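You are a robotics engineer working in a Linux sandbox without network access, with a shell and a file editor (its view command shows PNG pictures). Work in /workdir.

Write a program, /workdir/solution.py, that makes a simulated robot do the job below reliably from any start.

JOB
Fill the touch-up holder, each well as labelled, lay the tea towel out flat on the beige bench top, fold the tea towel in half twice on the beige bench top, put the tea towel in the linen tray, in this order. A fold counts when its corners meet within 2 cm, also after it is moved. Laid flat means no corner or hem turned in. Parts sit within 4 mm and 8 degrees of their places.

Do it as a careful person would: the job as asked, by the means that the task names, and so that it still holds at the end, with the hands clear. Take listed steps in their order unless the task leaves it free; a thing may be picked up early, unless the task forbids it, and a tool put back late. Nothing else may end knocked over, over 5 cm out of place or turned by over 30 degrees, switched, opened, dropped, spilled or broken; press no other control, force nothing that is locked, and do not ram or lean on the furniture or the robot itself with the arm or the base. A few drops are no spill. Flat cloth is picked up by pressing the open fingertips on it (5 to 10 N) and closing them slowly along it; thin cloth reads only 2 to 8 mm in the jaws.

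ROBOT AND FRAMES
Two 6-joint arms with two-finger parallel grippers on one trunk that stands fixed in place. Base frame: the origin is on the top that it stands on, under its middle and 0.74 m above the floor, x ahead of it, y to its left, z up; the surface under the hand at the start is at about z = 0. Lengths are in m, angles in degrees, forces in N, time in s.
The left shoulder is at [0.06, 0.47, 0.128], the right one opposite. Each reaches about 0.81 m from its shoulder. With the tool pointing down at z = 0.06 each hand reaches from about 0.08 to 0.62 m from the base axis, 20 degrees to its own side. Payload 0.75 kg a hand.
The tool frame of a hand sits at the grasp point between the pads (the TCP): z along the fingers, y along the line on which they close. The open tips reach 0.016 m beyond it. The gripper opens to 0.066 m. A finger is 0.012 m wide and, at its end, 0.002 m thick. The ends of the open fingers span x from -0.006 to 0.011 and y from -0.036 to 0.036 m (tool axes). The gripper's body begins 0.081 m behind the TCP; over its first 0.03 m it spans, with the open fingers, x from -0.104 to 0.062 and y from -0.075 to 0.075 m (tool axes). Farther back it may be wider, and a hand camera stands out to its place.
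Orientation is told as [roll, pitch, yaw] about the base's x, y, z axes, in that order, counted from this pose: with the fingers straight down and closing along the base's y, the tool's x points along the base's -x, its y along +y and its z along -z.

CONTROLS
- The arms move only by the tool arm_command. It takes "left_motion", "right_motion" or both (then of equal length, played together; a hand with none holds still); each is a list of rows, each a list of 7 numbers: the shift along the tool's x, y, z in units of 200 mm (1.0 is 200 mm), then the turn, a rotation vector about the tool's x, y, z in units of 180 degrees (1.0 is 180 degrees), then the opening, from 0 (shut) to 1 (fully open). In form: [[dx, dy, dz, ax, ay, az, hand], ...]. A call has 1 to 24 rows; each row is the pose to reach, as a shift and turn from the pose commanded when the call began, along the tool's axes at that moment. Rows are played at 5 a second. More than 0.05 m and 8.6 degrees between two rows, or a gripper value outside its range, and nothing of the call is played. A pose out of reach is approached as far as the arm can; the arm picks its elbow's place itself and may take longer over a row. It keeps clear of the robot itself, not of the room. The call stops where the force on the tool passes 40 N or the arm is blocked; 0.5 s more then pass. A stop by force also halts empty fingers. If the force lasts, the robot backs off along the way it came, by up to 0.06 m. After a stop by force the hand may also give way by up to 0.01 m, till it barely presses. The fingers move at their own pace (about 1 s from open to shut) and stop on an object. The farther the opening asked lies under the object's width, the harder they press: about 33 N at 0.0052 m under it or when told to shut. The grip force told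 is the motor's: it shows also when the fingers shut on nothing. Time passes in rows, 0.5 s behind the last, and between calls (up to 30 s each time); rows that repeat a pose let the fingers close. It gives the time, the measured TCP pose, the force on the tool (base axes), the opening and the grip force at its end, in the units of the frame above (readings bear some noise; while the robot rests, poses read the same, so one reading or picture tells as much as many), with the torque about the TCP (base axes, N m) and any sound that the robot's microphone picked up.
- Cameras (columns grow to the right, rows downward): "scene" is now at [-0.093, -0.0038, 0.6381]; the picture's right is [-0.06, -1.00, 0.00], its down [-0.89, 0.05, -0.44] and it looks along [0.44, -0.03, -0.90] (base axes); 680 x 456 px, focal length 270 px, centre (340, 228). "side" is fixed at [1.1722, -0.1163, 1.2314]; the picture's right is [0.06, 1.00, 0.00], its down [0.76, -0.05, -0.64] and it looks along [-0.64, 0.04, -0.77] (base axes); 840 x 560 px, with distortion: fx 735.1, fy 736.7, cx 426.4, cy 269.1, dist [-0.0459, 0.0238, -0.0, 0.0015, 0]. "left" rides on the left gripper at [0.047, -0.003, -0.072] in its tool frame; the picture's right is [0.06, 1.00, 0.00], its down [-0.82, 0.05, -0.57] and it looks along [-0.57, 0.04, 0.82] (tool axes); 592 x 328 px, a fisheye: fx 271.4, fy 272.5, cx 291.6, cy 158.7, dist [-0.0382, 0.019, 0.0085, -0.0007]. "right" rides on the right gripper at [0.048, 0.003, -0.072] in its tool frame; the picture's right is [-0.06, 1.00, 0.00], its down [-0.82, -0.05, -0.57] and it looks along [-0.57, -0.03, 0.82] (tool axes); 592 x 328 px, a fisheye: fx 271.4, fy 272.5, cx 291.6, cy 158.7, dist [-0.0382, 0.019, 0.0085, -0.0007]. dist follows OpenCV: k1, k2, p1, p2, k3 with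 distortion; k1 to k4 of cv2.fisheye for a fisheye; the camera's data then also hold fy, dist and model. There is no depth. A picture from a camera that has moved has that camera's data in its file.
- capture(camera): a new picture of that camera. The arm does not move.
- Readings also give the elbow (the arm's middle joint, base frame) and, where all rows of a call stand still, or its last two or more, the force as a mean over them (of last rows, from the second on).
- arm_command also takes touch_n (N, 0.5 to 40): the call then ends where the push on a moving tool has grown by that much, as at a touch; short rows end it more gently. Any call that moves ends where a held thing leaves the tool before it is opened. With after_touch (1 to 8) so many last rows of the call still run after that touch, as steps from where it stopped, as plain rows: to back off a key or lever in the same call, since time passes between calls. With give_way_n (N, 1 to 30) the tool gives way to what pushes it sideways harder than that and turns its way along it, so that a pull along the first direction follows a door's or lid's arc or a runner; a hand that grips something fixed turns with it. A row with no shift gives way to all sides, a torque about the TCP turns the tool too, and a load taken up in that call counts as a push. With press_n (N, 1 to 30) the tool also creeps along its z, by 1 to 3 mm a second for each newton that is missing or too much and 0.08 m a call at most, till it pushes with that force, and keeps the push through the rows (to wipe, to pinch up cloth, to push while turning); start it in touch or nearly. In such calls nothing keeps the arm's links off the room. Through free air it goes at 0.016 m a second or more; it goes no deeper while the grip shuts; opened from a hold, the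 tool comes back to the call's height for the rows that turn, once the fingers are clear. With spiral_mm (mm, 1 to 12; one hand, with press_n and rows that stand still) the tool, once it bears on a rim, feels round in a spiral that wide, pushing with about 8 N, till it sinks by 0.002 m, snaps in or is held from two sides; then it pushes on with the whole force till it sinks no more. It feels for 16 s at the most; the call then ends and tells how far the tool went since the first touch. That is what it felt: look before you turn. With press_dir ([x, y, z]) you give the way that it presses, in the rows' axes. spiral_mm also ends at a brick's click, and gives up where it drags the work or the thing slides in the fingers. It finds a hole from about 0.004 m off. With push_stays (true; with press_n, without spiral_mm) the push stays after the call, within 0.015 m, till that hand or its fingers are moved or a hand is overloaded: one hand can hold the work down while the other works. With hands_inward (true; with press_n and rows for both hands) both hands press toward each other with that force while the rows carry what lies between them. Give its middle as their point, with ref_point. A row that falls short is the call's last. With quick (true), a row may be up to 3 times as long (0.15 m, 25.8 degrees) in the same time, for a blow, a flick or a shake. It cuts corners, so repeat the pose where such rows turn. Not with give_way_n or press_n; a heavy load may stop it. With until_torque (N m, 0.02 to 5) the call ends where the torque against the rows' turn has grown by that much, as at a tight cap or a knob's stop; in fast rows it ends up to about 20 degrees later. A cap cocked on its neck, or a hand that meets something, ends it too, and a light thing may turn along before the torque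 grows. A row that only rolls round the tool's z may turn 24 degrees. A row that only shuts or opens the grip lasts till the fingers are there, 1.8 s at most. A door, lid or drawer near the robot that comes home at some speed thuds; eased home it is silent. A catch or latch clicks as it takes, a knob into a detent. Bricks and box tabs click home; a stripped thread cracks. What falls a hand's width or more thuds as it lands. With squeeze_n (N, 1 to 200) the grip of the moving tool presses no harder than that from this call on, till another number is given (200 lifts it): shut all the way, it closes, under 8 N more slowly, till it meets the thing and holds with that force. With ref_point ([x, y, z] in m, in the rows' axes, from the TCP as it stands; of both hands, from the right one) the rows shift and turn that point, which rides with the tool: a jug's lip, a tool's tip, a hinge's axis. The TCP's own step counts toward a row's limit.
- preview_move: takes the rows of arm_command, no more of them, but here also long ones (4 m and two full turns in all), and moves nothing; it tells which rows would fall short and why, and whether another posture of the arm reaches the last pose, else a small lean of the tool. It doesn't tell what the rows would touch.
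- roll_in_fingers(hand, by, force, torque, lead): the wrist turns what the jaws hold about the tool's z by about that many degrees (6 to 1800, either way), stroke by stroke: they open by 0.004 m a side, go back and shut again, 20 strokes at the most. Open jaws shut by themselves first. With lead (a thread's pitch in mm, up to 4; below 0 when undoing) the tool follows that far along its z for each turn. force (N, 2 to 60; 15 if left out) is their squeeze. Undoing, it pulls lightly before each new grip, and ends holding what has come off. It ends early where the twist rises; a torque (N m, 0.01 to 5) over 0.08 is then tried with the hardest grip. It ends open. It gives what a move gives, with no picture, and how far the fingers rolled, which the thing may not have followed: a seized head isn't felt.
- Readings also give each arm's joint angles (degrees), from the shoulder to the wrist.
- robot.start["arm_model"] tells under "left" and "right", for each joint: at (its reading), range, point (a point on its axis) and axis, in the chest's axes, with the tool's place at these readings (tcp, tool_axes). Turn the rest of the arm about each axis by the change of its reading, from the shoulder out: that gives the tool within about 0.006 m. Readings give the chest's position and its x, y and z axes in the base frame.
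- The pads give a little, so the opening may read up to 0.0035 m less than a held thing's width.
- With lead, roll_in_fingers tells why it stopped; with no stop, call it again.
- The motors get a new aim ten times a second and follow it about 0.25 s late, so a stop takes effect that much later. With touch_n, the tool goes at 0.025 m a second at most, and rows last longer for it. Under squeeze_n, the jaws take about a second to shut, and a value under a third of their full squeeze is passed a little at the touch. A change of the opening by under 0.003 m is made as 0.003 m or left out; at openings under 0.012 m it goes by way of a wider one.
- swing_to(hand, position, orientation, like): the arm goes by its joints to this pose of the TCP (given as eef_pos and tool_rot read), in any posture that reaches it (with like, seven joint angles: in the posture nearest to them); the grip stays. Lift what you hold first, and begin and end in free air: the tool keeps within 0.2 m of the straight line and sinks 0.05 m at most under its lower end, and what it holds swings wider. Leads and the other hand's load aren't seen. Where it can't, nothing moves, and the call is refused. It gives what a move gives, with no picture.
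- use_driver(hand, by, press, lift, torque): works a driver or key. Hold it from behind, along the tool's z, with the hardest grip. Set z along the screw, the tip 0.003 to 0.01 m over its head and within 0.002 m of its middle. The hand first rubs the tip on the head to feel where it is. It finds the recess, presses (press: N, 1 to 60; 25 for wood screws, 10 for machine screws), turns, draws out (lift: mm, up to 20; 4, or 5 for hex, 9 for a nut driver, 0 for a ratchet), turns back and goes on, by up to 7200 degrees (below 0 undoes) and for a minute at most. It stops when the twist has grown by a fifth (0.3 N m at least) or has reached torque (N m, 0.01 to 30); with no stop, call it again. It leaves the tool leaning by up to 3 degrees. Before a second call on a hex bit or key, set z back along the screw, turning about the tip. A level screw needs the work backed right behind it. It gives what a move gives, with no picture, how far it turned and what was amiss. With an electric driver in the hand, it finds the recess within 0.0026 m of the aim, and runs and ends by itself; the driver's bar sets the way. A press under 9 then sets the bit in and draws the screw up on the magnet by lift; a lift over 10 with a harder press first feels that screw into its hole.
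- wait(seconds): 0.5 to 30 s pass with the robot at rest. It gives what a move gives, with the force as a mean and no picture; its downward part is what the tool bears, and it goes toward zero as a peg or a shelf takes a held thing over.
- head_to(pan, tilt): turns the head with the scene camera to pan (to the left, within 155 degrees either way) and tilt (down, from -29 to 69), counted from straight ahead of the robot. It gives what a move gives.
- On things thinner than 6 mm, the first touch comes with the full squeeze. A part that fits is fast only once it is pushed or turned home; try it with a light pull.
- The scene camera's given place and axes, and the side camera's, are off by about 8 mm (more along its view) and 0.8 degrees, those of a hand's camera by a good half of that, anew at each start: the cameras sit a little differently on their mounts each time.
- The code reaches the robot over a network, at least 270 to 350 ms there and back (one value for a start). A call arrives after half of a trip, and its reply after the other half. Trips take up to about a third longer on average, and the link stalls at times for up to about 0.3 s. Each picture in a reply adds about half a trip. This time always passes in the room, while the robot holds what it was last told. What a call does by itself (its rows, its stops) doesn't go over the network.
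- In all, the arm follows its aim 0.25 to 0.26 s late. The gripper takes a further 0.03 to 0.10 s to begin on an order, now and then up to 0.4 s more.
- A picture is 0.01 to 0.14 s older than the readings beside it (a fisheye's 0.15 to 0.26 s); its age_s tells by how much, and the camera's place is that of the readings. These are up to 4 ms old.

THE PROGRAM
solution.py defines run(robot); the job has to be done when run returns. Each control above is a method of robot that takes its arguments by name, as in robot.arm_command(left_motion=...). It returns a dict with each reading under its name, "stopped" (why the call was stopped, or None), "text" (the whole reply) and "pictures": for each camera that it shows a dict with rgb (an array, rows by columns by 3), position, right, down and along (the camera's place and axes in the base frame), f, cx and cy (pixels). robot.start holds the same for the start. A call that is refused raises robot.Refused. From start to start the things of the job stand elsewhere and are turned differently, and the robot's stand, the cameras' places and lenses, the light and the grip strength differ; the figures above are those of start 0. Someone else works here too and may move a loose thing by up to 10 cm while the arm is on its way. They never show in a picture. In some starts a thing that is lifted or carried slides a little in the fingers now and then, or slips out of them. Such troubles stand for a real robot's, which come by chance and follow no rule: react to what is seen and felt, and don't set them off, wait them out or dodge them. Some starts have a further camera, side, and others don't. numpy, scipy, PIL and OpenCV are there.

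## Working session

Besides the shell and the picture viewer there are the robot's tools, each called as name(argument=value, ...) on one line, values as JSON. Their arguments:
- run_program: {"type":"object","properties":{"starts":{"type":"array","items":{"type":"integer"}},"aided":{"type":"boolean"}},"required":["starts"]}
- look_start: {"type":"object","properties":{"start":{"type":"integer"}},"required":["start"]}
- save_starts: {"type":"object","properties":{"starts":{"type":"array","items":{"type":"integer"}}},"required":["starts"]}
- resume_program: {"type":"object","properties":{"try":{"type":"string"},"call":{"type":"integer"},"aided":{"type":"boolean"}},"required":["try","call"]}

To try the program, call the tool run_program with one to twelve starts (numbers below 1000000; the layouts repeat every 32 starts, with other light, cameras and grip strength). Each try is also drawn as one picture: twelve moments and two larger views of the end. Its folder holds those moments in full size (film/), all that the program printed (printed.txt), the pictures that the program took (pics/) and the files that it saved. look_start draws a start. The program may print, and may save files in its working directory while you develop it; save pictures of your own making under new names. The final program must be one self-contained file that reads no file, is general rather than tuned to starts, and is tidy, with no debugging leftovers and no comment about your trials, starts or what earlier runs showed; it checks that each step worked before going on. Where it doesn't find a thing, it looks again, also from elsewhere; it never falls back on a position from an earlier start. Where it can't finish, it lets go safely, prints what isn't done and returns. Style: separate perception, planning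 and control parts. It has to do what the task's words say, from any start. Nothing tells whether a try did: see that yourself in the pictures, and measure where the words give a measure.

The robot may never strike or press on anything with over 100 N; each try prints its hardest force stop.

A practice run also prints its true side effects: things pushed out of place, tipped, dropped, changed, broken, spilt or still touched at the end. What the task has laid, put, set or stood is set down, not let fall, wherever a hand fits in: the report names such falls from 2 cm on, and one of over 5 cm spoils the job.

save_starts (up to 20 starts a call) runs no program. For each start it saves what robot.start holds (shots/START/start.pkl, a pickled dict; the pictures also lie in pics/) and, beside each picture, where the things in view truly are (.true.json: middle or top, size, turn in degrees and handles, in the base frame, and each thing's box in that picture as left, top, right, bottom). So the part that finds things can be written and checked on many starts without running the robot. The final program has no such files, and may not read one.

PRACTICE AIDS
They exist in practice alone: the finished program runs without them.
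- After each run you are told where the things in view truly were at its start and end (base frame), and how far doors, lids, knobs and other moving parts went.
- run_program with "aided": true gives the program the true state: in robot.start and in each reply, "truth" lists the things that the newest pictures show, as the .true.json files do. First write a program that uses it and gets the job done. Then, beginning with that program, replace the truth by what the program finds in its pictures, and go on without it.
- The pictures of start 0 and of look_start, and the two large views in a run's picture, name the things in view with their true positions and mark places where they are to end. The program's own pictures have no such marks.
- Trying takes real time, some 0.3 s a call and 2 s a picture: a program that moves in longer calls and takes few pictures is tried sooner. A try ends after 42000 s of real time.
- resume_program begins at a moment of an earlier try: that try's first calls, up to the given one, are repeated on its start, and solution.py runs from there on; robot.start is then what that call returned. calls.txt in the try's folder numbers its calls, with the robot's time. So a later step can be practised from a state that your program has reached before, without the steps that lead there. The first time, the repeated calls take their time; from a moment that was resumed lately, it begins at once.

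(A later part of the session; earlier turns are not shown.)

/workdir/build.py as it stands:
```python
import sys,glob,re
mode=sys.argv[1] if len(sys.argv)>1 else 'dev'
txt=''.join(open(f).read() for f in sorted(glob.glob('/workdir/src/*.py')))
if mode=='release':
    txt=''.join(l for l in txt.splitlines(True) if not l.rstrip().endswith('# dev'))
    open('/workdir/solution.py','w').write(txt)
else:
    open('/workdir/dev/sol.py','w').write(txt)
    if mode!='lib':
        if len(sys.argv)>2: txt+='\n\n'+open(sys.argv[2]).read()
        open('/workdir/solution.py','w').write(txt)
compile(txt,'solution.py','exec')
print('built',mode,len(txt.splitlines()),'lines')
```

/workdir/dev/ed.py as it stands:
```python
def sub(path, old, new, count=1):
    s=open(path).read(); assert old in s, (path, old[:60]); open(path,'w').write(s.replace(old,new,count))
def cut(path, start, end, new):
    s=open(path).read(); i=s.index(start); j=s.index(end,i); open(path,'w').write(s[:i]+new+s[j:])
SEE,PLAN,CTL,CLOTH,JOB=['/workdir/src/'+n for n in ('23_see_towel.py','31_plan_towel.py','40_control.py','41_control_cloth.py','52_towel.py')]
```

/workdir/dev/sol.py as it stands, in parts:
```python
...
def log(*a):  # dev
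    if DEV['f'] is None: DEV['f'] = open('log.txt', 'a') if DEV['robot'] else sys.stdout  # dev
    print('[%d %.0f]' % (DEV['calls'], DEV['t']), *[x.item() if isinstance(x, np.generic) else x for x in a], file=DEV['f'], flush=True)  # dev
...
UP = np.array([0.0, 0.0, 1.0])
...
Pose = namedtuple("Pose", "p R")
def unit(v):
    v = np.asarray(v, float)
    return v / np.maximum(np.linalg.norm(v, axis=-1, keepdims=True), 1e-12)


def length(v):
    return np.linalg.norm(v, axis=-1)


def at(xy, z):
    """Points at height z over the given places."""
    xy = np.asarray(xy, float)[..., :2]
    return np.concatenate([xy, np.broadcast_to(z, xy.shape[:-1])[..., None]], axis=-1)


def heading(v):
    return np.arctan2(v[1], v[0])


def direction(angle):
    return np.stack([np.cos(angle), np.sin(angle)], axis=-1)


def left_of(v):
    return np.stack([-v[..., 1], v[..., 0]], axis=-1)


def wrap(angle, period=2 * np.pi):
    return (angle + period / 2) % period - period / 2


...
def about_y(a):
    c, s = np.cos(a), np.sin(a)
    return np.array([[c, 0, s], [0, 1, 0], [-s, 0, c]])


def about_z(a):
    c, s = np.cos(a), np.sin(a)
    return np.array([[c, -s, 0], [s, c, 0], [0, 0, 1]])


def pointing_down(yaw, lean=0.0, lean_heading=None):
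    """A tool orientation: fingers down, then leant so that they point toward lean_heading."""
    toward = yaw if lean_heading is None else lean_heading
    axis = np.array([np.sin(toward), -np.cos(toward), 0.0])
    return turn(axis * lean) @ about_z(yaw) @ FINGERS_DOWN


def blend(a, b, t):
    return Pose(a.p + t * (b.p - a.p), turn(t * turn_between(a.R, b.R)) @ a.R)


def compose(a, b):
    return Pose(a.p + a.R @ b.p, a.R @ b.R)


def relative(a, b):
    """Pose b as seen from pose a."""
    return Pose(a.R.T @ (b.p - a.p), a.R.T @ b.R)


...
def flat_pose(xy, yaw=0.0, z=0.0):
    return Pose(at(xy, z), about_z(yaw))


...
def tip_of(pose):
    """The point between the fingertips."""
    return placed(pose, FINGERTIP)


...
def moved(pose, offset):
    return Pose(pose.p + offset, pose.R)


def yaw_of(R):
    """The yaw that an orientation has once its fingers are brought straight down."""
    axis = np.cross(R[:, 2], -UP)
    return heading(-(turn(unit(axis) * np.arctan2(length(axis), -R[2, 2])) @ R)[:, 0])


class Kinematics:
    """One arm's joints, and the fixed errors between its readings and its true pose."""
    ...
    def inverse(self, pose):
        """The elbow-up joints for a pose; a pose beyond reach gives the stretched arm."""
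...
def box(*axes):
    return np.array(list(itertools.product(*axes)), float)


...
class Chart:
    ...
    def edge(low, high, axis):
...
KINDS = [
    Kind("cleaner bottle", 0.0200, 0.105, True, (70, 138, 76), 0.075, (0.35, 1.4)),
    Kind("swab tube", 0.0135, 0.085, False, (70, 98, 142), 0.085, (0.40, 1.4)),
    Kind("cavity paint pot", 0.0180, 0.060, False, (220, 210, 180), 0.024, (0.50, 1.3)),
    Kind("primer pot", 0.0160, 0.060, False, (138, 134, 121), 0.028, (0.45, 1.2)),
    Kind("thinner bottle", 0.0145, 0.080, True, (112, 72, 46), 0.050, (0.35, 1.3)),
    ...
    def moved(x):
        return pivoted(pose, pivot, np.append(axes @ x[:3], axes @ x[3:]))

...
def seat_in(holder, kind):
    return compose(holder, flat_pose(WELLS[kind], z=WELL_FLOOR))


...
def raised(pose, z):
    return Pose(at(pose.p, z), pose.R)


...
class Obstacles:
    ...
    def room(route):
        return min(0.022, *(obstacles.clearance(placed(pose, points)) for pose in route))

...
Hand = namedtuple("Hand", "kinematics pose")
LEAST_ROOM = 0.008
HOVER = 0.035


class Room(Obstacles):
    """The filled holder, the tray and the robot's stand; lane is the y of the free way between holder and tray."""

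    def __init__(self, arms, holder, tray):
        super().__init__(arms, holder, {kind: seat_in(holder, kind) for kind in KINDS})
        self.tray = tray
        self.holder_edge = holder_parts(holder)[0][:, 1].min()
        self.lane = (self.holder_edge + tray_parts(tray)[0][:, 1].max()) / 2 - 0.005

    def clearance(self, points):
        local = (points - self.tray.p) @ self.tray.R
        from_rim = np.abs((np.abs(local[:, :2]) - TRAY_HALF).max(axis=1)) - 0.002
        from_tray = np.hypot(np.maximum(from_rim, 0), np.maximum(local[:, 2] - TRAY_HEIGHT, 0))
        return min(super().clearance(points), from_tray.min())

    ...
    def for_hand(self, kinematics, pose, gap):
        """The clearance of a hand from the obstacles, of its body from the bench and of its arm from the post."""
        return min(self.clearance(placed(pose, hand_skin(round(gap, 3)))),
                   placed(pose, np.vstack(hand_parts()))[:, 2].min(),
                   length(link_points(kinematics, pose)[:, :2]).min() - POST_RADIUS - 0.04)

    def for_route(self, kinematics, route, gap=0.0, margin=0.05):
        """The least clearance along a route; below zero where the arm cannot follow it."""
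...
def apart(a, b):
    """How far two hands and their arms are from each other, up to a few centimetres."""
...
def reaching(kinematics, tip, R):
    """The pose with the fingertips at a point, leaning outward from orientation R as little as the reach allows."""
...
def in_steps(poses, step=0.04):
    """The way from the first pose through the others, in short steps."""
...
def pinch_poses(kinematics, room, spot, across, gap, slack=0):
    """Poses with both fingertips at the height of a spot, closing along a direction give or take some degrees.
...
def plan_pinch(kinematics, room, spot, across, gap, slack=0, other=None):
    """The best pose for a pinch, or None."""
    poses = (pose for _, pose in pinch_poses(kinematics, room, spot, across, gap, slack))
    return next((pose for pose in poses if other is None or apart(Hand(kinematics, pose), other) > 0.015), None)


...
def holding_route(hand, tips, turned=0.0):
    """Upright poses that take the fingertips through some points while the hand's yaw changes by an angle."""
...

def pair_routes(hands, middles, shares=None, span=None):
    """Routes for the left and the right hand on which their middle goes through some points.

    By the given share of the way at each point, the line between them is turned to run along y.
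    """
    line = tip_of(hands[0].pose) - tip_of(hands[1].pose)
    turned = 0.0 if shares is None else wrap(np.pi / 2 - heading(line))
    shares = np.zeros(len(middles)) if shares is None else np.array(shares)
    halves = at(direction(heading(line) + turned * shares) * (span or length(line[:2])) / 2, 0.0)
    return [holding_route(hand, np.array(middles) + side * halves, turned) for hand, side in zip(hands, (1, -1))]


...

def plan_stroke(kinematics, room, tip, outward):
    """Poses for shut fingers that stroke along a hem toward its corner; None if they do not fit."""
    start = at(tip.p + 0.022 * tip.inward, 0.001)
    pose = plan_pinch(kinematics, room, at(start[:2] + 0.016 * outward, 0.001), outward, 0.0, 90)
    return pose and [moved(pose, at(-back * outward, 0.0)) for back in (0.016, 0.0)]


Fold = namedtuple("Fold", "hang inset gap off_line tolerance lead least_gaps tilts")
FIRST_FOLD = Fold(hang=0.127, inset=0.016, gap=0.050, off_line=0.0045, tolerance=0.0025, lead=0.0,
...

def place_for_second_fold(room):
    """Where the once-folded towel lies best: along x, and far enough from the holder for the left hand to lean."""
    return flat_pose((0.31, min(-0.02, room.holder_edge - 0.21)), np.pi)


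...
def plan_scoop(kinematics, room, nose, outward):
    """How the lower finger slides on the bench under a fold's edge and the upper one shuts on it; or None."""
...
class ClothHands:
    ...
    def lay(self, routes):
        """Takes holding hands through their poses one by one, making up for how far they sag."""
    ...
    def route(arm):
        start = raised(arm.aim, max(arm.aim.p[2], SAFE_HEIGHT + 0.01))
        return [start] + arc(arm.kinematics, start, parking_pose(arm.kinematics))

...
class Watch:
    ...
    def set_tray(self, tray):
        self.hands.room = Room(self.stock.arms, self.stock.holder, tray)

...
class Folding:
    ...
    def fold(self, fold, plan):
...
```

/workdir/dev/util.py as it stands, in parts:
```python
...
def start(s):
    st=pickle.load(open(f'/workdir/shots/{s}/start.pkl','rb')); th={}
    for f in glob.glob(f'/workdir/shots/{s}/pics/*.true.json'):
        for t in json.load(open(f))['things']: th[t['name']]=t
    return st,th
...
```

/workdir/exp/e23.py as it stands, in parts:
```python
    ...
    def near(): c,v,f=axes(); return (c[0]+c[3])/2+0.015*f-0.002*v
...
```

View /workdir/tmp/a.png

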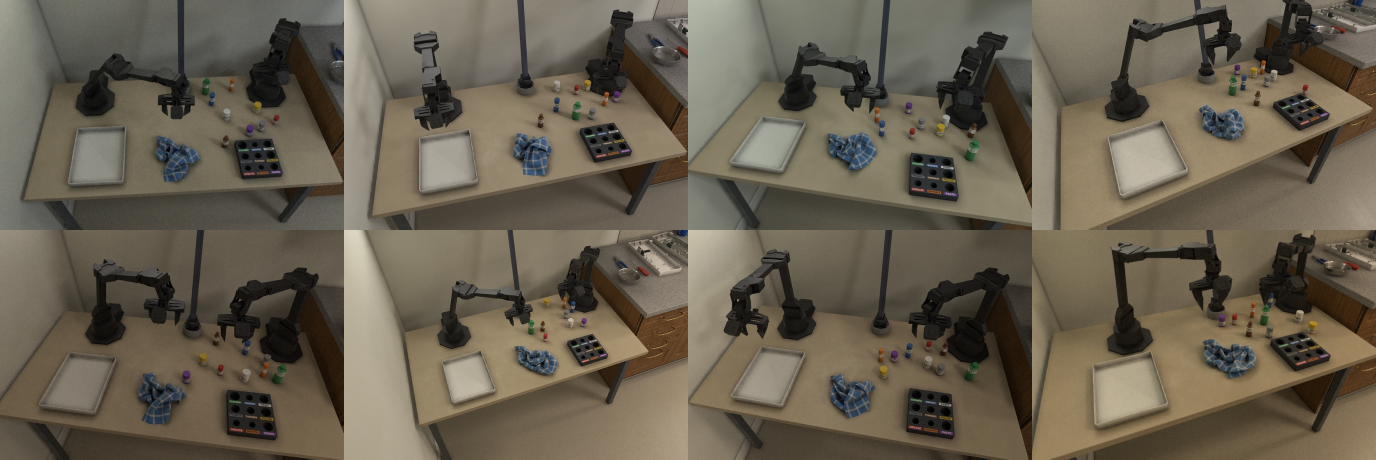

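```bash
cd /workdir && sed -n '/^class Kinematics/,/^def hand_parts/p' src/10_geometry.py | head -90; grep -n "^def \|^class " src/10_geometry.py src/30_plan.py | cut -d: -f3- | tr '\n' ' '; sed -n '/^def pointing_down/,/^def /p' src/10_geometry.py; cat src/40_control.py | sed -n '1,175p'
```

```text
class Kinematics:
    """One arm's joints, and the fixed errors between its readings and its true pose."""

    UPPER_ARM = np.array([0.06, 0.0, 0.30])
    FOREARM = 0.30
    HAND = 0.20
    LIMITS = np.radians([[-175, 175], [-104, 70], [2, 178], [-175, 175], [-105, 126], [-175, 175]])

    def __init__(self, side):
        self.mirror = 1.0 if side == "right" else -1.0
        self.shoulder = np.array([0.06, -0.47 * self.mirror, 0.128])
        self.joint_errors = np.zeros(6)

    def from_readings(self, degrees):
        m = self.mirror
        return np.radians(np.delete(degrees, 2)) * [m, 1, 1, m, 1, m]

    def links(self, q):
        """The elbow, the wrist and the tool pose."""
        waist = about_z(q[0])
        elbow = self.shoulder + waist @ about_y(q[1]) @ self.UPPER_ARM
        forearm = waist @ about_y(q[1] + q[2])
        wrist = elbow + self.FOREARM * forearm[:, 2]
        R = forearm @ about_z(q[3]) @ about_y(q[4]) @ about_z(q[5])
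        return elbow, wrist, Pose(wrist + self.HAND * R[:, 2], R)

    def forward(self, q):
        return self.links(q)[2]

    def inverse(self, pose):
        """The elbow-up joints for a pose; a pose beyond reach gives the stretched arm."""
        d = pose.p - self.HAND * pose.R[:, 2] - self.shoulder
        upper, fore, span = length(self.UPPER_ARM), self.FOREARM, length(d)
        crank = np.arctan2(self.UPPER_ARM[0], self.UPPER_ARM[2])
        inner = np.arccos(np.clip((upper ** 2 + span ** 2 - fore ** 2) / (2 * upper * span), -1, 1))
        bend = np.arccos(np.clip((span ** 2 - upper ** 2 - fore ** 2) / (2 * upper * fore), -1, 1))
        q = np.zeros(6)
        q[:3] = heading(d), np.arctan2(length(d[:2]), d[2]) - inner - crank, bend + crank
        w = (about_z(q[0]) @ about_y(q[1] + q[2])).T @ pose.R
        q[3:] = np.arctan2(w[1, 2], w[0, 2]), np.arccos(np.clip(w[2, 2], -1, 1)), np.arctan2(w[2, 1], -w[2, 0])
        return q

    def margin(self, pose):
        """How far the pose keeps the joints from their limits and from stretched postures."""
        q = self.inverse(pose)
        low, high = self.LIMITS.T
        stretched = q[2] - np.radians(26)
        straight_wrist = q[4] - np.radians(15)
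        rolled = np.radians(100) - abs(q[3])
        return min((q - low).min(), (high - q).min(), stretched, straight_wrist, rolled)

    def shifted(self, pose, q, errors):
        a, b = self.forward(q), self.forward(q + errors)
        return Pose(pose.p + b.p - a.p, b.R @ a.R.T @ pose.R)

    def true_pose(self, read, q):
        return self.shifted(read, q, self.joint_errors)

    def read_pose(self, true):
        """The reading that the arm shows when the tool truly is at this pose."""
        return self.shifted(true, self.inverse(true), -self.joint_errors)

    def azimuth(self, point):
        return heading(np.asarray(point)[:2] - self.shoulder[:2])


class View:
    """A picture with the lens and the pose of the camera that took it."""

    def __init__(self, picture):
        self.rgb = np.asarray(picture["rgb"])
        u, _, v = np.linalg.svd(np.array([picture["right"], picture["down"], picture["along"]], float).T)
        self.given = self.pose = Pose(np.array(picture["position"], float), u @ v)
        self.focal = np.array([picture["f"], picture.get("fy", picture["f"])], float)
        self.centre = np.array([picture["cx"], picture["cy"]], float)
        self.fisheye = np.array(picture["dist"], float) if picture.get("model") == "fisheye" else None
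        self.blocked = np.zeros(self.rgb.shape[:2], np.uint8)
        if self.fisheye is not None:
            rows, cols = np.indices(self.blocked.shape)
            self.blocked[np.hypot(cols - self.centre[0], rows - self.centre[1]) > 0.48 * self.rgb.shape[1]] = 1

    def _bend(self, angle):
        return 1 + np.polyval(np.append(self.fisheye[::-1], 0.0), angle ** 2)

    def pixels(self, local):
        if self.fisheye is None:
            return local[..., :2] / np.maximum(local[..., 2:], 1e-3) * self.focal + self.centre
        radius = np.maximum(length(local[..., :2]), 1e-9)
        angle = np.minimum(np.arctan2(radius, local[..., 2]), 1.5)
        return local[..., :2] * (angle * self._bend(angle) / radius)[..., None] * self.focal + self.centre
def unit(v): def length(v): def at(xy, z): def heading(v): def direction(angle): def left_of(v): def wrap(angle, period=2 * np.pi): def turn(vector): def turn_between(a, b): def about_y(a): def about_z(a): def pointing_down(yaw, lean=0.0, lean_heading=None): def blend(a, b, t): def compose(a, b): def relative(a, b): def nudged(pose, shift_and_turn): def pivoted(pose, pivot, shift_and_turn): def flat_pose(xy, yaw=0.0, z=0.0): def placed(pose, points): def tip_of(pose): def tool_at(tip, R): def moved(pose, offset): def yaw_of(R): class Kinematics: class View: def parking_pose(kinematics): def looking_at(point, R, distance): def calibration_poses(kinematics, point, count): def arc(kinematics, start, goal, pieces=6, roll_delay=1.0): def raised(pose, z): def skin(corners, spacing=0.008): def hand_skin(gap): class Obstacles: def grip_height(kind): def best_hand_pose(kinematics, obstacles, options, gap): def tool_for(held, bottom, R): def plan_setting(kinematics, obstacles, kind, held, bottom): def plan_grasp(kinematics, obstacles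, kind, container, seat): def free_spot(kinematics, obstacles): def plan_righting(kinematics, obstacles, kind, container): def plan_setting_aside(kinematics, obstacles, kind, held): def plan_crossing(kinematics, obstacles, points, start, goal): def pointing_down(yaw, lean=0.0, lean_heading=None):
    """A tool orientation: fingers down, then leant so that they point toward lean_heading."""
    toward = yaw if lean_heading is None else lean_heading
    axis = np.array([np.sin(toward), -np.cos(toward), 0.0])
    return turn(axis * lean) @ about_z(yaw) @ FINGERS_DOWN


def blend(a, b, t):


# ======================================================================================
# Control: moving the arms and taking pictures
# ======================================================================================

ROW_TIME = 0.2
MAX_ROWS = 24
MAX_STEP = 0.045
MAX_TURN = np.radians(8.0)


class Trouble(Exception):
    """A step could not be done."""


class Arm:
    """One arm's latest readings and the pose that it was last told to take."""

    def __init__(self, side, reply):
        self.side = side
        self.kinematics = Kinematics(side)
        self.note(reply)
        self.command, self.command_known = self.read, False
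        self.told_gap = min(self.gap, FULL_GAP)
        self.mount = None

    def note(self, reply):
        def reading(name):
            return np.array(reply[self.side + "_" + name], float)

        R = Rotation.from_euler("xyz", reading("tool_rot"), degrees=True).as_matrix() @ FINGERS_DOWN
        self.read = Pose(reading("eef_pos"), R)
        self.angles = reading("joint angles")
        self.joints = self.kinematics.from_readings(self.angles)
        self.gap = float(reading("finger_gap"))
        self.force, self.torque = reading("contact_force"), reading("ft_torque")

    @property
    def pose(self):
        """Where the tool truly is."""
        return self.kinematics.true_pose(self.read, self.joints)

    @property
    def aim(self):
        """Where the tool would truly be if it followed its command exactly."""
        return self.kinematics.true_pose(self.command, self.kinematics.inverse(self.command))

    @property
    def tip(self):
        return tip_of(self.pose)

    @property
    def down(self):
        """The way down in the axes of the next call's rows."""
        return (-UP @ self.command.R).tolist()

    def parts(self):
        return arm_parts(self.kinematics, self.joints + self.kinematics.joint_errors, self.gap)

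    def rows(self, poses, gaps):
        steps = [relative(self.command, pose) for pose in poses]
        return [[*(step.p / 0.2).tolist(), *(Rotation.from_matrix(step.R).as_rotvec() / np.pi).tolist(),
                 float(np.clip(gap / FULL_GAP, 0, 1))] for step, gap in zip(steps, gaps)]


def timed(routes, speed):
    """Poses, one a row, along routes of equally many corners that are to be travelled together."""
    def rows_needed(a, b):
        return max(length(b.p - a.p) / min(speed * ROW_TIME, MAX_STEP), length(turn_between(a.R, b.R)) / MAX_TURN)

    needs = np.max([[rows_needed(a, b) for a, b in zip(route, route[1:])] for route in routes], axis=0)
    reached = np.append(0.0, np.cumsum(needs + 1e-6))
    count = int(np.ceil(reached[-1]))
    places = np.interp(np.arange(1, count + 1) / count * reached[-1], reached, np.arange(len(reached)))
    legs = np.minimum(places.astype(int), len(needs) - 1)
    return [[blend(route[leg], route[leg + 1], place - leg) for leg, place in zip(legs, places)] for route in routes]


def shortfall_in(reply):
    """The most by which a row of a call was out of reach; nil if none was."""
    notes = [str(value) for key, value in reply.items() if "out of reach" in key]
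    return max([1e-4 * len(notes), *map(float, re.findall(r"short by ([\d.]+) m", " ".join(notes)))])


class Rig:
    """The robot's controls, in true poses."""

    def __init__(self, robot):
        self.robot = robot
        self.left, self.right = self.arms = [Arm(side, robot.start) for side in ("left", "right")]
        self.head_mount = Pose(np.zeros(3), np.eye(3))
        self.bench_colours = defaultdict(list)
        DEV['robot'] = robot; DEV['rig'] = self  # dev

    def call(self, control, **arguments):
        DEV['calls'] += 1  # dev
        try:
            reply = getattr(self.robot, control)(**arguments)
        except self.robot.Refused as refusal:
            log('   REFUSED', control, refusal)  # dev
            raise Trouble(f"the robot refused a call: {refusal}") from None
        if "left_eef_pos" in reply:
            for arm in self.arms:
                arm.note(reply)
        DEV['t'] = reply.get('t', DEV['t']); DEV['reply'] = reply  # dev
        if reply.get('truth'): DEV.setdefault('truth', {}).update({t['name']: t for t in reply['truth']})  # dev
        if reply['stopped']: log('   stopped:', reply['stopped'])  # dev
        return reply

    def play(self, tracks, gaps, **options):
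        """Plays each arm's poses (as read) with its openings; returns why it stopped early, if it did."""
        count = len(next(iter(tracks.values())))
        size = int(np.ceil(count / np.ceil(count / MAX_ROWS)))
        for first in range(0, count, size):
            part = slice(first, first + size)
            motions = {arm.side + "_motion": arm.rows(poses[part], gaps[arm][part]) for arm, poses in tracks.items()}
            reply = self.call("arm_command", **motions, **options)
            short = shortfall_in(reply)
            stopped = reply["stopped"] or ("out of reach" if short > 0.012 else None)
            if short: log('   SHORT', [v for k, v in reply.items() if 'out of reach' in k])  # dev
            for arm, poses in tracks.items():
                arm.command, arm.told_gap = poses[part][-1], gaps[arm][part][-1]
                arm.command_known &= not short
                if stopped or "press_n" in options:
                    arm.command, arm.command_known = arm.read, False
            if stopped:
                return stopped
        return None

    def travel(self, routes, speed=0.22, gap=None, rest=0, **options):
        """Takes each arm through its true poses; rest rows at the end stand still."""
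        tracks = timed([[arm.command] + [arm.kinematics.read_pose(pose) for pose in route]
                        for arm, route in routes.items()], speed)
        tracks = {arm: track + track[-1:] * rest for arm, track in zip(routes, tracks)}
        gaps = {arm: [arm.told_gap if gap is None else gap] * len(track) for arm, track in tracks.items()}
        return self.play(tracks, gaps, **options)

    def move(self, arm, *route, **options):
        return self.travel({arm: route}, **options)

    def shift(self, arm, offset, **options):
        """Moves the command by an offset in base axes."""
        aim = arm.aim
        return self.move(arm, Pose(aim.p + offset, aim.R), **options)

    def home_in(self, arm, goal, **options):
        """Moves so that the tool itself comes to the goal, if it trails its command as it does now."""
        aim, pose = arm.aim, arm.pose
        return self.move(arm, Pose(goal.p + aim.p - pose.p, aim.R @ pose.R.T @ goal.R), **options)

    def grip(self, arms, gap, rows=1, **options):
        """Takes the fingers to a gap, evenly over some rows."""
        gaps = {arm: np.linspace(min(arm.gap, FULL_GAP), gap, rows + 1)[1:] for arm in arms}
        return self.play({arm: [arm.command] * rows for arm in arms}, gaps, **options)

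    def swing(self, arm, pose):
        """Goes to a nearby pose by the joints, which also makes the command known again."""
        read = arm.kinematics.read_pose(pose)
        orientation = Rotation.from_matrix(read.R @ FINGERS_DOWN).as_euler("xyz", degrees=True)
        stopped = self.call("swing_to", hand=arm.side, position=read.p.tolist(), orientation=orientation.tolist(),
                            like=arm.angles.tolist())["stopped"]
        arm.command, arm.command_known = (arm.read, False) if stopped else (read, True)
        return stopped

    def regain_command(self, arm):
        if not arm.command_known:
            with contextlib.suppress(Trouble):
                self.swing(arm, arm.aim)

    def capture(self, camera):
        return View(self.call("capture", camera=camera)["pictures"][camera])

    def _balanced(self, view, camera, bare_bench):
        """Sets a view's colours by the bench in it if that lies bare, or else by the camera's earlier pictures."""
```

```bash
cd /workdir && cp -r src tmp/src_before_edge && cat dev/ed.py && cat > dev/e1.py <<'E'
from ed import *
sub(PLAN,'''    """The filled holder, the tray and the robot's stand; lane is the y of the free way between holder and tray."""

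    def __init__(self, arms, holder, tray):
        super().__init__(arms, holder, {kind: seat_in(holder, kind) for kind in KINDS})
        self.tray = tray
''','''    """The filled holder, the tray and the robot's stand; lane is the y of the free way between holder and tray."""

    def __init__(self, arms, holder, tray, far_edge):
        super().__init__(arms, holder, {kind: seat_in(holder, kind) for kind in KINDS})
        self.tray, self.far_edge = tray, far_edge
''')
sub(JOB,"Room(self.stock.arms, self.stock.holder, tray)","Room(self.stock.arms, self.stock.holder, tray, self.stock.bench[0])")
cut(PLAN,'def pair_routes(','def plan_stroke(','''def pair_routes(hands, middles, shares=None, twist=0.0):
    """Routes for the left and the right hand on which their middle goes through some points.

    By the given share of the way at each point, the line between them is turned to run along y.
    The right hand turns by the twist as well, and the left hand against it.
    """
    line = tip_of(hands[0].pose) - tip_of(hands[1].pose)
    turned = 0.0 if shares is None else wrap(np.pi / 2 - heading(line))
    shares = np.zeros(len(middles)) if shares is None else np.array(shares)
    halves = at(direction(heading(line) + turned * shares) * length(line[:2]) / 2, 0.0)
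    return [holding_route(hand, np.array(middles) + side * halves, turned - side * twist)
            for hand, side in zip(hands, (1, -1))]


def plan_hem_lift(room, hands, far):
    """Routes that raise a held hem till the towel hangs free; the far hem's corners are turned to lie near."""
    middle = (tip_of(hands[0].pose) + tip_of(hands[1].pose))[:2] / 2
    shares, heights = np.array([0.15, 0.4, 0.8, 1.0]), np.array([0.08, 0.17, 0.28, 0.34])
    middles = at(middle + shares[:, None] * ([0.36, room.lane] - middle), heights)
    return pair_routes(hands, middles, [0.1, 0.4, 0.9, 1.0], far * np.pi / 2)


def plan_overhang(room, hands):
    """Routes that take the hanging towel out beyond the bench's far edge."""
    return pair_routes(hands, [(room.far_edge + OVERHANG, room.lane, 0.335)])


def plan_draw(room, hands, end):
    """Poses for two hands that let the towel down beyond the far edge and draw it back over that edge.

    The edge combs it flat. They stop short of the right arm's foot.
    """
    options = []
    for shift in np.arange(5)[:, None] * [0.015, 0.01]:
        last = end + shift
        middles = [(room.far_edge + OVERHANG, room.lane, 0.2), (room.far_edge + OVERHANG, room.lane, 0.1),
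                   (room.far_edge - 0.06, room.lane, 0.075), (0.38, room.lane, 0.07), at(last + [0.06, 0], 0.055),
                   at(last, 0.038)]
        routes = [route[2::3] for route in pair_routes(hands, middles)]
        clearance = min(room.for_route(hand.kinematics, route[-2:]) for hand, route in zip(hands, routes))
        options.append((min(clearance, 0.014) - 0.02 * shift[0], routes))
    return max(options, key=lambda option: option[0])[1]


''')
sub(PLAN,"HOVER = 0.035\n","HOVER = 0.035\nOVERHANG = 0.04\n")
E
cd dev && python3 e1.py && cd .. && python3 build.py lib && cd dev && cat > rooms.py <<'E'
from util import *
def rooms(sel=range(32)):
    for s in sel:
        st,th=start(s)
        arms=[Kinematics('left'),Kinematics('right')]
        h=[t for n,t in th.items() if 'holder' in n][0]; t=[t for n,t in th.items() if 'tray' in n][0]
        yield s,arms,h,t
if __name__=='__main__':
    for s,a,h,t in rooms([0]): print(h,t)
E
python3 rooms.py; grep -l "Room(" t*.py | tail -3; grep -h "Room(" -B3 $(grep -l "Room(" t*.py | tail -1)
```

```text
def sub(path, old, new, count=1):
    s=open(path).read(); assert old in s, (path, old[:60]); open(path,'w').write(s.replace(old,new,count))
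def cut(path, start, end, new):
    s=open(path).read(); i=s.index(start); j=s.index(end,i); open(path,'w').write(s[:i]+new+s[j:])
SEE,PLAN,CTL,CLOTH,JOB=['/workdir/src/'+n for n in ('23_see_towel.py','31_plan_towel.py','40_control.py','41_control_cloth.py','52_towel.py')]
built lib 3151 lines
{'name': 'touch-up holder', 'centre': [0.475, 0.32, 0.016], 'size': [0.18, 0.188, 0.032], 'yaw': 90.0, 'tilt': 0, 'foot_top_z': [0.0, 0.032], 'box': [219, 68, 341, 186]} {'name': 'tray', 'top': [0.41, -0.415, 0.004], 'size': [0.234, 0.294], 'yaw': 90.0}
t60.py
t70.py
t71.py
import sys; sys.path.insert(0,'/workdir/dev')
from sol import *
L,Rr=Kinematics('left'),Kinematics('right')
def room_for(cx,cy): return Room([L,Rr],flat_pose((cx+0.215,cy+0.34)),flat_pose((cx+0.15,cy-0.395)))
```

```bash
cd /workdir/dev && cat > rooms.py <<'E'
from util import *
L,Rr=Kinematics('left'),Kinematics('right')
def room_for(cx,cy): return Room([L,Rr],flat_pose((cx+0.215,cy+0.34)),flat_pose((cx+0.15,cy-0.395)),cx+0.354)
LAY=[(0.26,-0.07),(0.21,-0.12),(0.26,-0.12),(0.26,-0.02),(0.21,-0.07),(0.21,-0.02)]
E
python3 - <<'E'
from rooms import *
for s in range(32):
    st,th=start(s); t=[t for n,t in th.items() if 'tray' in n][0]; h=th['touch-up holder']; print(s,h['centre'][:2],h['yaw'],t['top'][:2],t['yaw'],end=' | ')
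E
cat > t92.py <<'E'
from rooms import *
def rep(name,room,hands,routes):
    print('   %-8s'%name,*['%s margin %.2f room %.3f lean %2.0f rolls %4.0f..%4.0f q4 %3.0f |'%('LR'[i],min(map(h.kinematics.margin,r)),min(room.for_hand(h.kinematics,p,0) for p in r),np.degrees(max(np.arccos(-p.R[2,2]) for p in r)),np.degrees(min(h.kinematics.inverse(p)[5] for p in r)),np.degrees(max(h.kinematics.inverse(p)[5] for p in r)),np.degrees(min(h.kinematics.inverse(p)[4] for p in r))) for i,(h,r) in enumerate(zip(hands,routes))])
    return [h._replace(pose=r[-1]) for h,r in zip(hands,routes)]
def fine(hands,routes): return [in_steps([h.pose]+r) for h,r in zip(hands,routes)]
for cx,cy in LAY[:4]:
    room=room_for(cx,cy); print(cx,cy,room.lane)
    hands=[Hand(k,plan_pinch(k,room,at(np.array([0.44,room.lane+s*0.19]),0),unit(np.array([-1,-s])),0.05,30)) for k,s in ((L,1),(Rr,-1))]
    hands=[h._replace(pose=moved(h.pose,0.03*UP)) for h in hands]
    hands=rep('lift',room,hands,plan_hem_lift(room,hands,True))
    hands=[h._replace(pose=moved(h.pose,[0,s*0.01,0])) for h,s in zip(hands,(1,-1))]
    hands=rep('over',room,hands,plan_overhang(room,hands))
    hands=rep('draw',room,hands,fine(hands,plan_draw(room,hands,np.array([0.2,room.lane]))))
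    hands=[Hand(k,reaching(k,np.array([0.33,room.lane+s*0.22,0.37]),pointing_down(-s*np.pi/2,0.3))) for k,s in ((L,1),(Rr,-1))]
    hands=rep('d over',room,hands,plan_overhang(room,hands))
    hands=rep('d draw',room,hands,fine(hands,plan_draw(room,hands,np.array([0.19,room.lane+0.04]))))
E
python3 t92.py
```

```text
0 [0.475, 0.32] 90.0 [0.41, -0.415] 90.0 | 1 [0.475, 0.27] 90.0 [0.41, -0.465] 90.0 | 2 [0.475, 0.27] 90.0 [0.41, -0.465] 90.0 | 3 [0.425, 0.27] 90.0 [0.36, -0.465] 90.0 | 4 [0.425, 0.32] 90.0 [0.36, -0.415] 90.0 | 5 [0.475, 0.27] 90.0 [0.41, -0.465] 90.0 | 6 [0.425, 0.22] 90.0 [0.36, -0.515] 90.0 | 7 [0.475, 0.27] 90.0 [0.41, -0.465] 90.0 | 8 [0.425, 0.22] 90.0 [0.36, -0.515] 90.0 | 9 [0.475, 0.27] 90.0 [0.41, -0.465] 90.0 | 10 [0.475, 0.27] 90.0 [0.41, -0.465] 90.0 | 11 [0.475, 0.27] 90.0 [0.41, -0.465] 90.0 | 12 [0.475, 0.27] 90.0 [0.41, -0.465] 90.0 | 13 [0.475, 0.27] 90.0 [0.41, -0.465] 90.0 | 14 [0.475, 0.32] 90.0 [0.41, -0.415] 90.0 | 15 [0.475, 0.27] 90.0 [0.41, -0.465] 90.0 | 16 [0.475, 0.27] 90.0 [0.41, -0.465] 90.0 | 17 [0.475, 0.27] 90.0 [0.41, -0.465] 90.0 | 18 [0.425, 0.22] 90.0 [0.36, -0.515] 90.0 | 19 [0.425, 0.22] 90.0 [0.36, -0.515] 90.0 | 20 [0.475, 0.22] 90.0 [0.41, -0.515] 90.0 | 21 [0.475, 0.27] 90.0 [0.41, -0.465] 90.0 | 22 [0.475, 0.27] 90.0 [0.41, -0.465] 90.0 | 23 [0.475, 0.27] 90.0 [0.41, -0.465] 90.0 | 24 [0.475, 0.27] 90.0 [0.41, -0.465] 90.0 | 25 [0.475, 0.22] 90.0 [0.41, -0.515] 90.0 | 26 [0.475, 0.27] 90.0 [0.41, -0.465] 90.0 | 27 [0.475, 0.27] 90.0 [0.41, -0.465] 90.0 | 28 [0.425, 0.27] 90.0 [0.36, -0.465] 90.0 | 29 [0.475, 0.27] 90.0 [0.41, -0.465] 90.0 | 30 [0.475, 0.27] 90.0 [0.41, -0.465] 90.0 | 31 [0.475, 0.27] 90.0 [0.41, -0.465] 90.0 | 0.26 -0.07 -0.08825000000000001
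   lift     L margin 0.13 room 0.034 lean 15 rolls    8..  84 q4  79 | R margin 0.16 room 0.062 lean  0 rolls -102.. -25 q4  65 |
   over     L margin 0.16 room 0.231 lean 62 rolls   91.. 103 q4  46 | R margin 0.17 room 0.310 lean 45 rolls -118..-108 q4  69 |
   draw     L margin 0.15 room 0.042 lean 57 rolls   66.. 102 q4  48 | R margin 0.20 room 0.052 lean 40 rolls -116.. -82 q4  53 |
   d over   L margin 0.18 room 0.232 lean 60 rolls   46..  60 q4  49 | R margin 0.18 room 0.315 lean 45 rolls  -74.. -64 q4  69 |
   d draw   L margin 0.17 room 0.035 lean 55 rolls   23..  58 q4  51 | R margin 0.14 room 0.050 lean 40 rolls  -72.. -32 q4  53 |
0.21 -0.12 -0.13824999999999998
   lift     L margin 0.15 room 0.057 lean 24 rolls    4..  80 q4  87 | R margin 0.19 room 0.062 lean  0 rolls -109.. -31 q4  63 |
   over     L margin 0.19 room 0.239 lean 58 rolls   86..  98 q4  51 | R margin 0.14 room 0.311 lean 31 rolls -121..-114 q4  89 |
   draw     L margin 0.15 room 0.038 lean 54 rolls   63..  96 q4  53 | R margin 0.17 room 0.038 lean 26 rolls -120.. -91 q4  54 |
   d over   L margin 0.13 room 0.243 lean 55 rolls   42..  55 q4  58 | R margin 0.15 room 0.316 lean 31 rolls  -78.. -71 q4  89 |
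   d draw   L margin 0.13 room 0.027 lean 51 rolls   21..  53 q4  58 | R margin 0.19 room 0.035 lean 26 rolls  -76.. -40 q4  54 |
0.26 -0.12 -0.13824999999999998
   lift     L margin 0.15 room 0.034 lean 24 rolls    4..  80 q4  87 | R margin 0.19 room 0.062 lean  0 rolls -109.. -31 q4  63 |
   over     L margin 0.15 room 0.216 lean 69 rolls   87.. 100 q4  38 | R margin 0.17 room 0.310 lean 41 rolls -122..-115 q4  75 |
   draw     L margin 0.14 room 0.042 lean 64 rolls   63..  98 q4  40 | R margin 0.19 room 0.038 lean 37 rolls -121.. -91 q4  54 |
   d over   L margin 0.21 room 0.219 lean 67 rolls   43..  57 q4  39 | R margin 0.17 room 0.316 lean 41 rolls  -79.. -71 q4  75 |
   d draw   L margin 0.13 room 0.031 lean 62 rolls   21..  55 q4  42 | R margin 0.20 room 0.035 lean 37 rolls  -77.. -40 q4  54 |
0.26 -0.02 -0.03825000000000001
   lift     L margin 0.14 room 0.034 lean  7 rolls   12..  88 q4  73 | R margin 0.16 room 0.062 lean  2 rolls  -96.. -19 q4  67 |
   over     L margin 0.15 room 0.242 lean 55 rolls   95.. 107 q4  56 | R margin 0.16 room 0.305 lean 48 rolls -113..-102 q4  65 |
   draw     L margin 0.13 room 0.042 lean 50 rolls   69.. 105 q4  56 | R margin 0.15 room 0.052 lean 43 rolls -112.. -75 q4  54 |
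   d over   L margin 0.15 room 0.245 lean 53 rolls   50..  64 q4  60 | R margin 0.14 room 0.311 lean 46 rolls  -70.. -58 q4  69 |
   d draw   L margin 0.16 room 0.037 lean 49 rolls   27..  62 q4  54 | R margin 0.13 room 0.050 lean 42 rolls  -68.. -27 q4  54 |/workdir/dev/t92.py:3: RuntimeWarning: invalid value encountered in arccos
  print('   %-8s'%name,*['%s margin %.2f room %.3f lean %2.0f rolls %4.0f..%4.0f q4 %3.0f |'%('LR'[i],min(map(h.kinematics.margin,r)),min(room.for_hand(h.kinematics,p,0) for p in r),np.degrees(max(np.arccos(-p.R[2,2]) for p in r)),np.degrees(min(h.kinematics.inverse(p)[5] for p in r)),np.degrees(max(h.kinematics.inverse(p)[5] for p in r)),np.degrees(min(h.kinematics.inverse(p)[4] for p in r))) for i,(h,r) in enumerate(zip(hands,routes))])
```

```bash
cd /workdir/dev && cat > e2.py <<'E'
from ed import *
cut(PLAN,'Fold = namedtuple(','def place_for_second_fold(','''Fold = namedtuple("Fold", "hang inset gap off_line tolerance lead least_gaps tilt")
FIRST_FOLD = Fold(hang=0.127, inset=0.016, gap=0.050, off_line=0.0045, tolerance=0.0025, lead=0.0,
                  least_gaps=(0.001, 0.001), tilt=45)
SECOND_FOLD = Fold(hang=0.197, inset=0.012, gap=0.048, off_line=0.001, tolerance=0.002, lead=0.012,
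                   least_gaps=(0.0034, 0.001), tilt=38)
FoldPlan = namedtuple("FoldPlan", "ends pinches base lift overhang lay")


def edge_frame(xy, z, way, tilt=0.0):
    """The frame of a held edge that travels along a way, with the hands leaning ahead of it."""
    return Pose(at(xy, z), about_z(heading(way)) @ about_y(tilt))


def fold_frames(room, fold, end, far_tilt):
    """Frames for a fold's edge: where the cloth hangs free, out beyond the bench's far edge, down, and back."""
    beyond, high = room.far_edge + OVERHANG - 0.01, fold.hang + 0.05
    course = [(0.46, high, far_tilt / 2), (beyond, high, far_tilt), (beyond, 0.075, far_tilt - 4),
              (beyond - 0.1, 0.055, fold.tilt), (end[0] + 0.06, 0.045, fold.tilt), (end[0] + 0.015, 0.018, fold.tilt),
              (end[0], 0.011, fold.tilt)]
    return [edge_frame((x, end[1]), z, (-1.0, 0.0), np.radians(tilt)) for x, z, tilt in course]


def fold_ends(room, fold):
    """Places where a fold's edge may be laid down: in the lane if it is long, or else between the two arms."""
    if fold is FIRST_FOLD:
        nearest = 0.21 + 0.5 * max(-0.07 - room.lane, 0.0)
        return box((nearest, nearest + 0.025), (room.lane, room.lane + 0.015, room.lane - 0.01))
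    return box((0.29,), min(-0.04, room.holder_edge - 0.21) - np.array([0.0, 0.02, 0.04]))


def plan_fold(arms, room, fold, ends):
    """How both hands pinch a fold's line near its ends (left, right), lift it and lay it down; None if they cannot."""
    line, middle = unit(ends[0] - ends[1]), ends.mean(axis=0)
    base = edge_frame(middle, 0.001, left_of(line))
    spots = at(ends + fold.inset * np.array([-line, line]), 0.001)
    options = [list(pinch_poses(kinematics, room, spot, left_of(line), fold.gap))
               for kinematics, spot in zip(arms, spots)]
    for far_tilt, end in itertools.product(range(44, 75, 6), fold_ends(room, fold)):
        hanging, *lay = fold_frames(room, fold, end, far_tilt)
        free = Pose(np.array([middle[0], (middle[1] + end[1]) / 2, fold.hang + 0.075]), blend(base, hanging, 0.3).R)
        lift = [raised(base, 0.03), free, hanging]
        frames = [base] + in_steps([base] + lift + lay, 0.08)
        routes = []
        for kinematics, poses in zip(arms, options):
            own = ((cost, [compose(frame, relative(base, pose)) for frame in frames]) for cost, pose in poses)
            routes.append([(cost, route) for cost, route in own
                           if room.for_route(kinematics, route, margin=0.1) > LEAST_ROOM])
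        for (_, left), (_, right) in sorted(itertools.product(*routes), key=lambda pair: pair[0][0] + pair[1][0]):
            if all(apart(Hand(arms[0], a), Hand(arms[1], b)) > 0.02 for a, b in zip(left, right)):
                log('   fold plan', far_tilt, end, [np.degrees([np.arccos(min(-g.R[2, 2], 1)), yaw_of(g.R)]).round() for g in (left[0], right[0])], 'room', [round(room.for_route(k, r[3:-3]), 3) for k, r in zip(arms, (left, right))], [round(room.for_route(k, r), 3) for k, r in zip(arms, (left, right))], 'margin', [round(min(map(k.margin, r)), 2) for k, r in zip(arms, (left, right))])  # dev
                return FoldPlan(ends, (left[0], right[0]), base, in_steps(lift), in_steps([hanging, lay[0]]),
                                in_steps(lay, 0.06))
    return None


''')
E
python3 e2.py && cd .. && grep -n "^def box" -A4 src/*.py && python3 build.py lib && cd dev && cat > t93.py <<'E'
from rooms import *
import sol,time
sol.log=print
for cx,cy in LAY:
    room=room_for(cx,cy); print(cx,cy,'%.3f'%room.lane)
    for x,a in ((0.32,0),(0.33,0.05)):
        t=time.time(); d=direction(np.pi/2+a)*0.215
        p=plan_fold([L,Rr],room,FIRST_FOLD,np.array([[x,room.lane]+d,[x,room.lane]-d])); 
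        if not p: print('NONE')
    for a in (0,-0.12):
        g=place_for_second_fold(room).p[:2]; d=direction(np.pi/2+a)*0.073; t=time.time()
        p=plan_fold([L,Rr],room,SECOND_FOLD,np.array([g+d,g-d]))
        print('NONE' if not p else ('scoop',plan_scoop(Rr,room,p.lay[-1].p[:2]-[0.02,0],np.array([-1.,0])) is not None),'%.1f s'%(time.time()-t))
E
python3 t93.py
```

```text
src/20_see_base.py:16:def box(*axes):
src/20_see_base.py-17-    return np.array(list(itertools.product(*axes)), float)
src/20_see_base.py-18-
src/20_see_base.py-19-
src/20_see_base.py-20-def finger_parts(gap):
built lib 3152 lines
0.26 -0.07 -0.088
   fold plan 44 [ 0.2191 -0.0983] [array([ 10., -90.]), array([ 5., 90.])] room [0.009, 0.043] [0.009, 0.016] margin [0.25, 0.23]
   fold plan 44 [ 0.2191 -0.0983] [array([ 10., -87.]), array([ 5., 93.])] room [0.009, 0.043] [0.009, 0.016] margin [0.25, 0.23]
NONE 1.7 s
NONE 1.7 s
0.21 -0.12 -0.138
   fold plan 44 [ 0.2441 -0.1482] [array([  5., -90.]), array([20., 90.])] room [0.017, 0.045] [0.011, 0.011] margin [0.14, 0.46]
   fold plan 44 [ 0.2441 -0.1482] [array([  5., -87.]), array([20., 93.])] room [0.017, 0.045] [0.013, 0.011] margin [0.14, 0.46]
NONE 2.2 s
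NONE 2.2 s
0.26 -0.12 -0.138
   fold plan 56 [ 0.2441 -0.1382] [array([  5., -90.]), array([15., 90.])] room [0.008, 0.051] [0.008, 0.011] margin [0.2, 0.37]
   fold plan 56 [ 0.2441 -0.1382] [array([  5., -87.]), array([15., 93.])] room [0.008, 0.051] [0.008, 0.011] margin [0.2, 0.37]
NONE 1.7 s
NONE 1.6 s
0.26 -0.02 -0.038
   fold plan 44 [ 0.21   -0.0383] [array([  0., -90.]), array([ 0., 90.])] room [0.014, 0.043] [0.014, 0.024] margin [0.38, 0.23]
   fold plan 44 [ 0.21   -0.0383] [array([  0., -87.]), array([ 0., 93.])] room [0.014, 0.043] [0.014, 0.024] margin [0.38, 0.23]
NONE 1.5 s
NONE 1.5 s
0.21 -0.07 -0.088
   fold plan 44 [ 0.2191 -0.0883] [array([  0., -90.]), array([ 0., 90.])] room [0.015, 0.041] [0.015, 0.015] margin [0.47, 0.16]
   fold plan 44 [ 0.2191 -0.0883] [array([  0., -87.]), array([ 0., 93.])] room [0.015, 0.041] [0.015, 0.015] margin [0.47, 0.16]
NONE 2.5 s
NONE 2.4 s
0.21 -0.02 -0.038
   fold plan 44 [ 0.21   -0.0383] [array([  0., -90.]), array([ 0., 90.])] room [0.015, 0.041] [0.015, 0.024] margin [0.4, 0.26]
   fold plan 44 [ 0.21   -0.0383] [array([  0., -87.]), array([ 0., 93.])] room [0.015, 0.041] [0.015, 0.024] margin [0.4, 0.26]
NONE 2.2 s
NONE 2.1 s
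```

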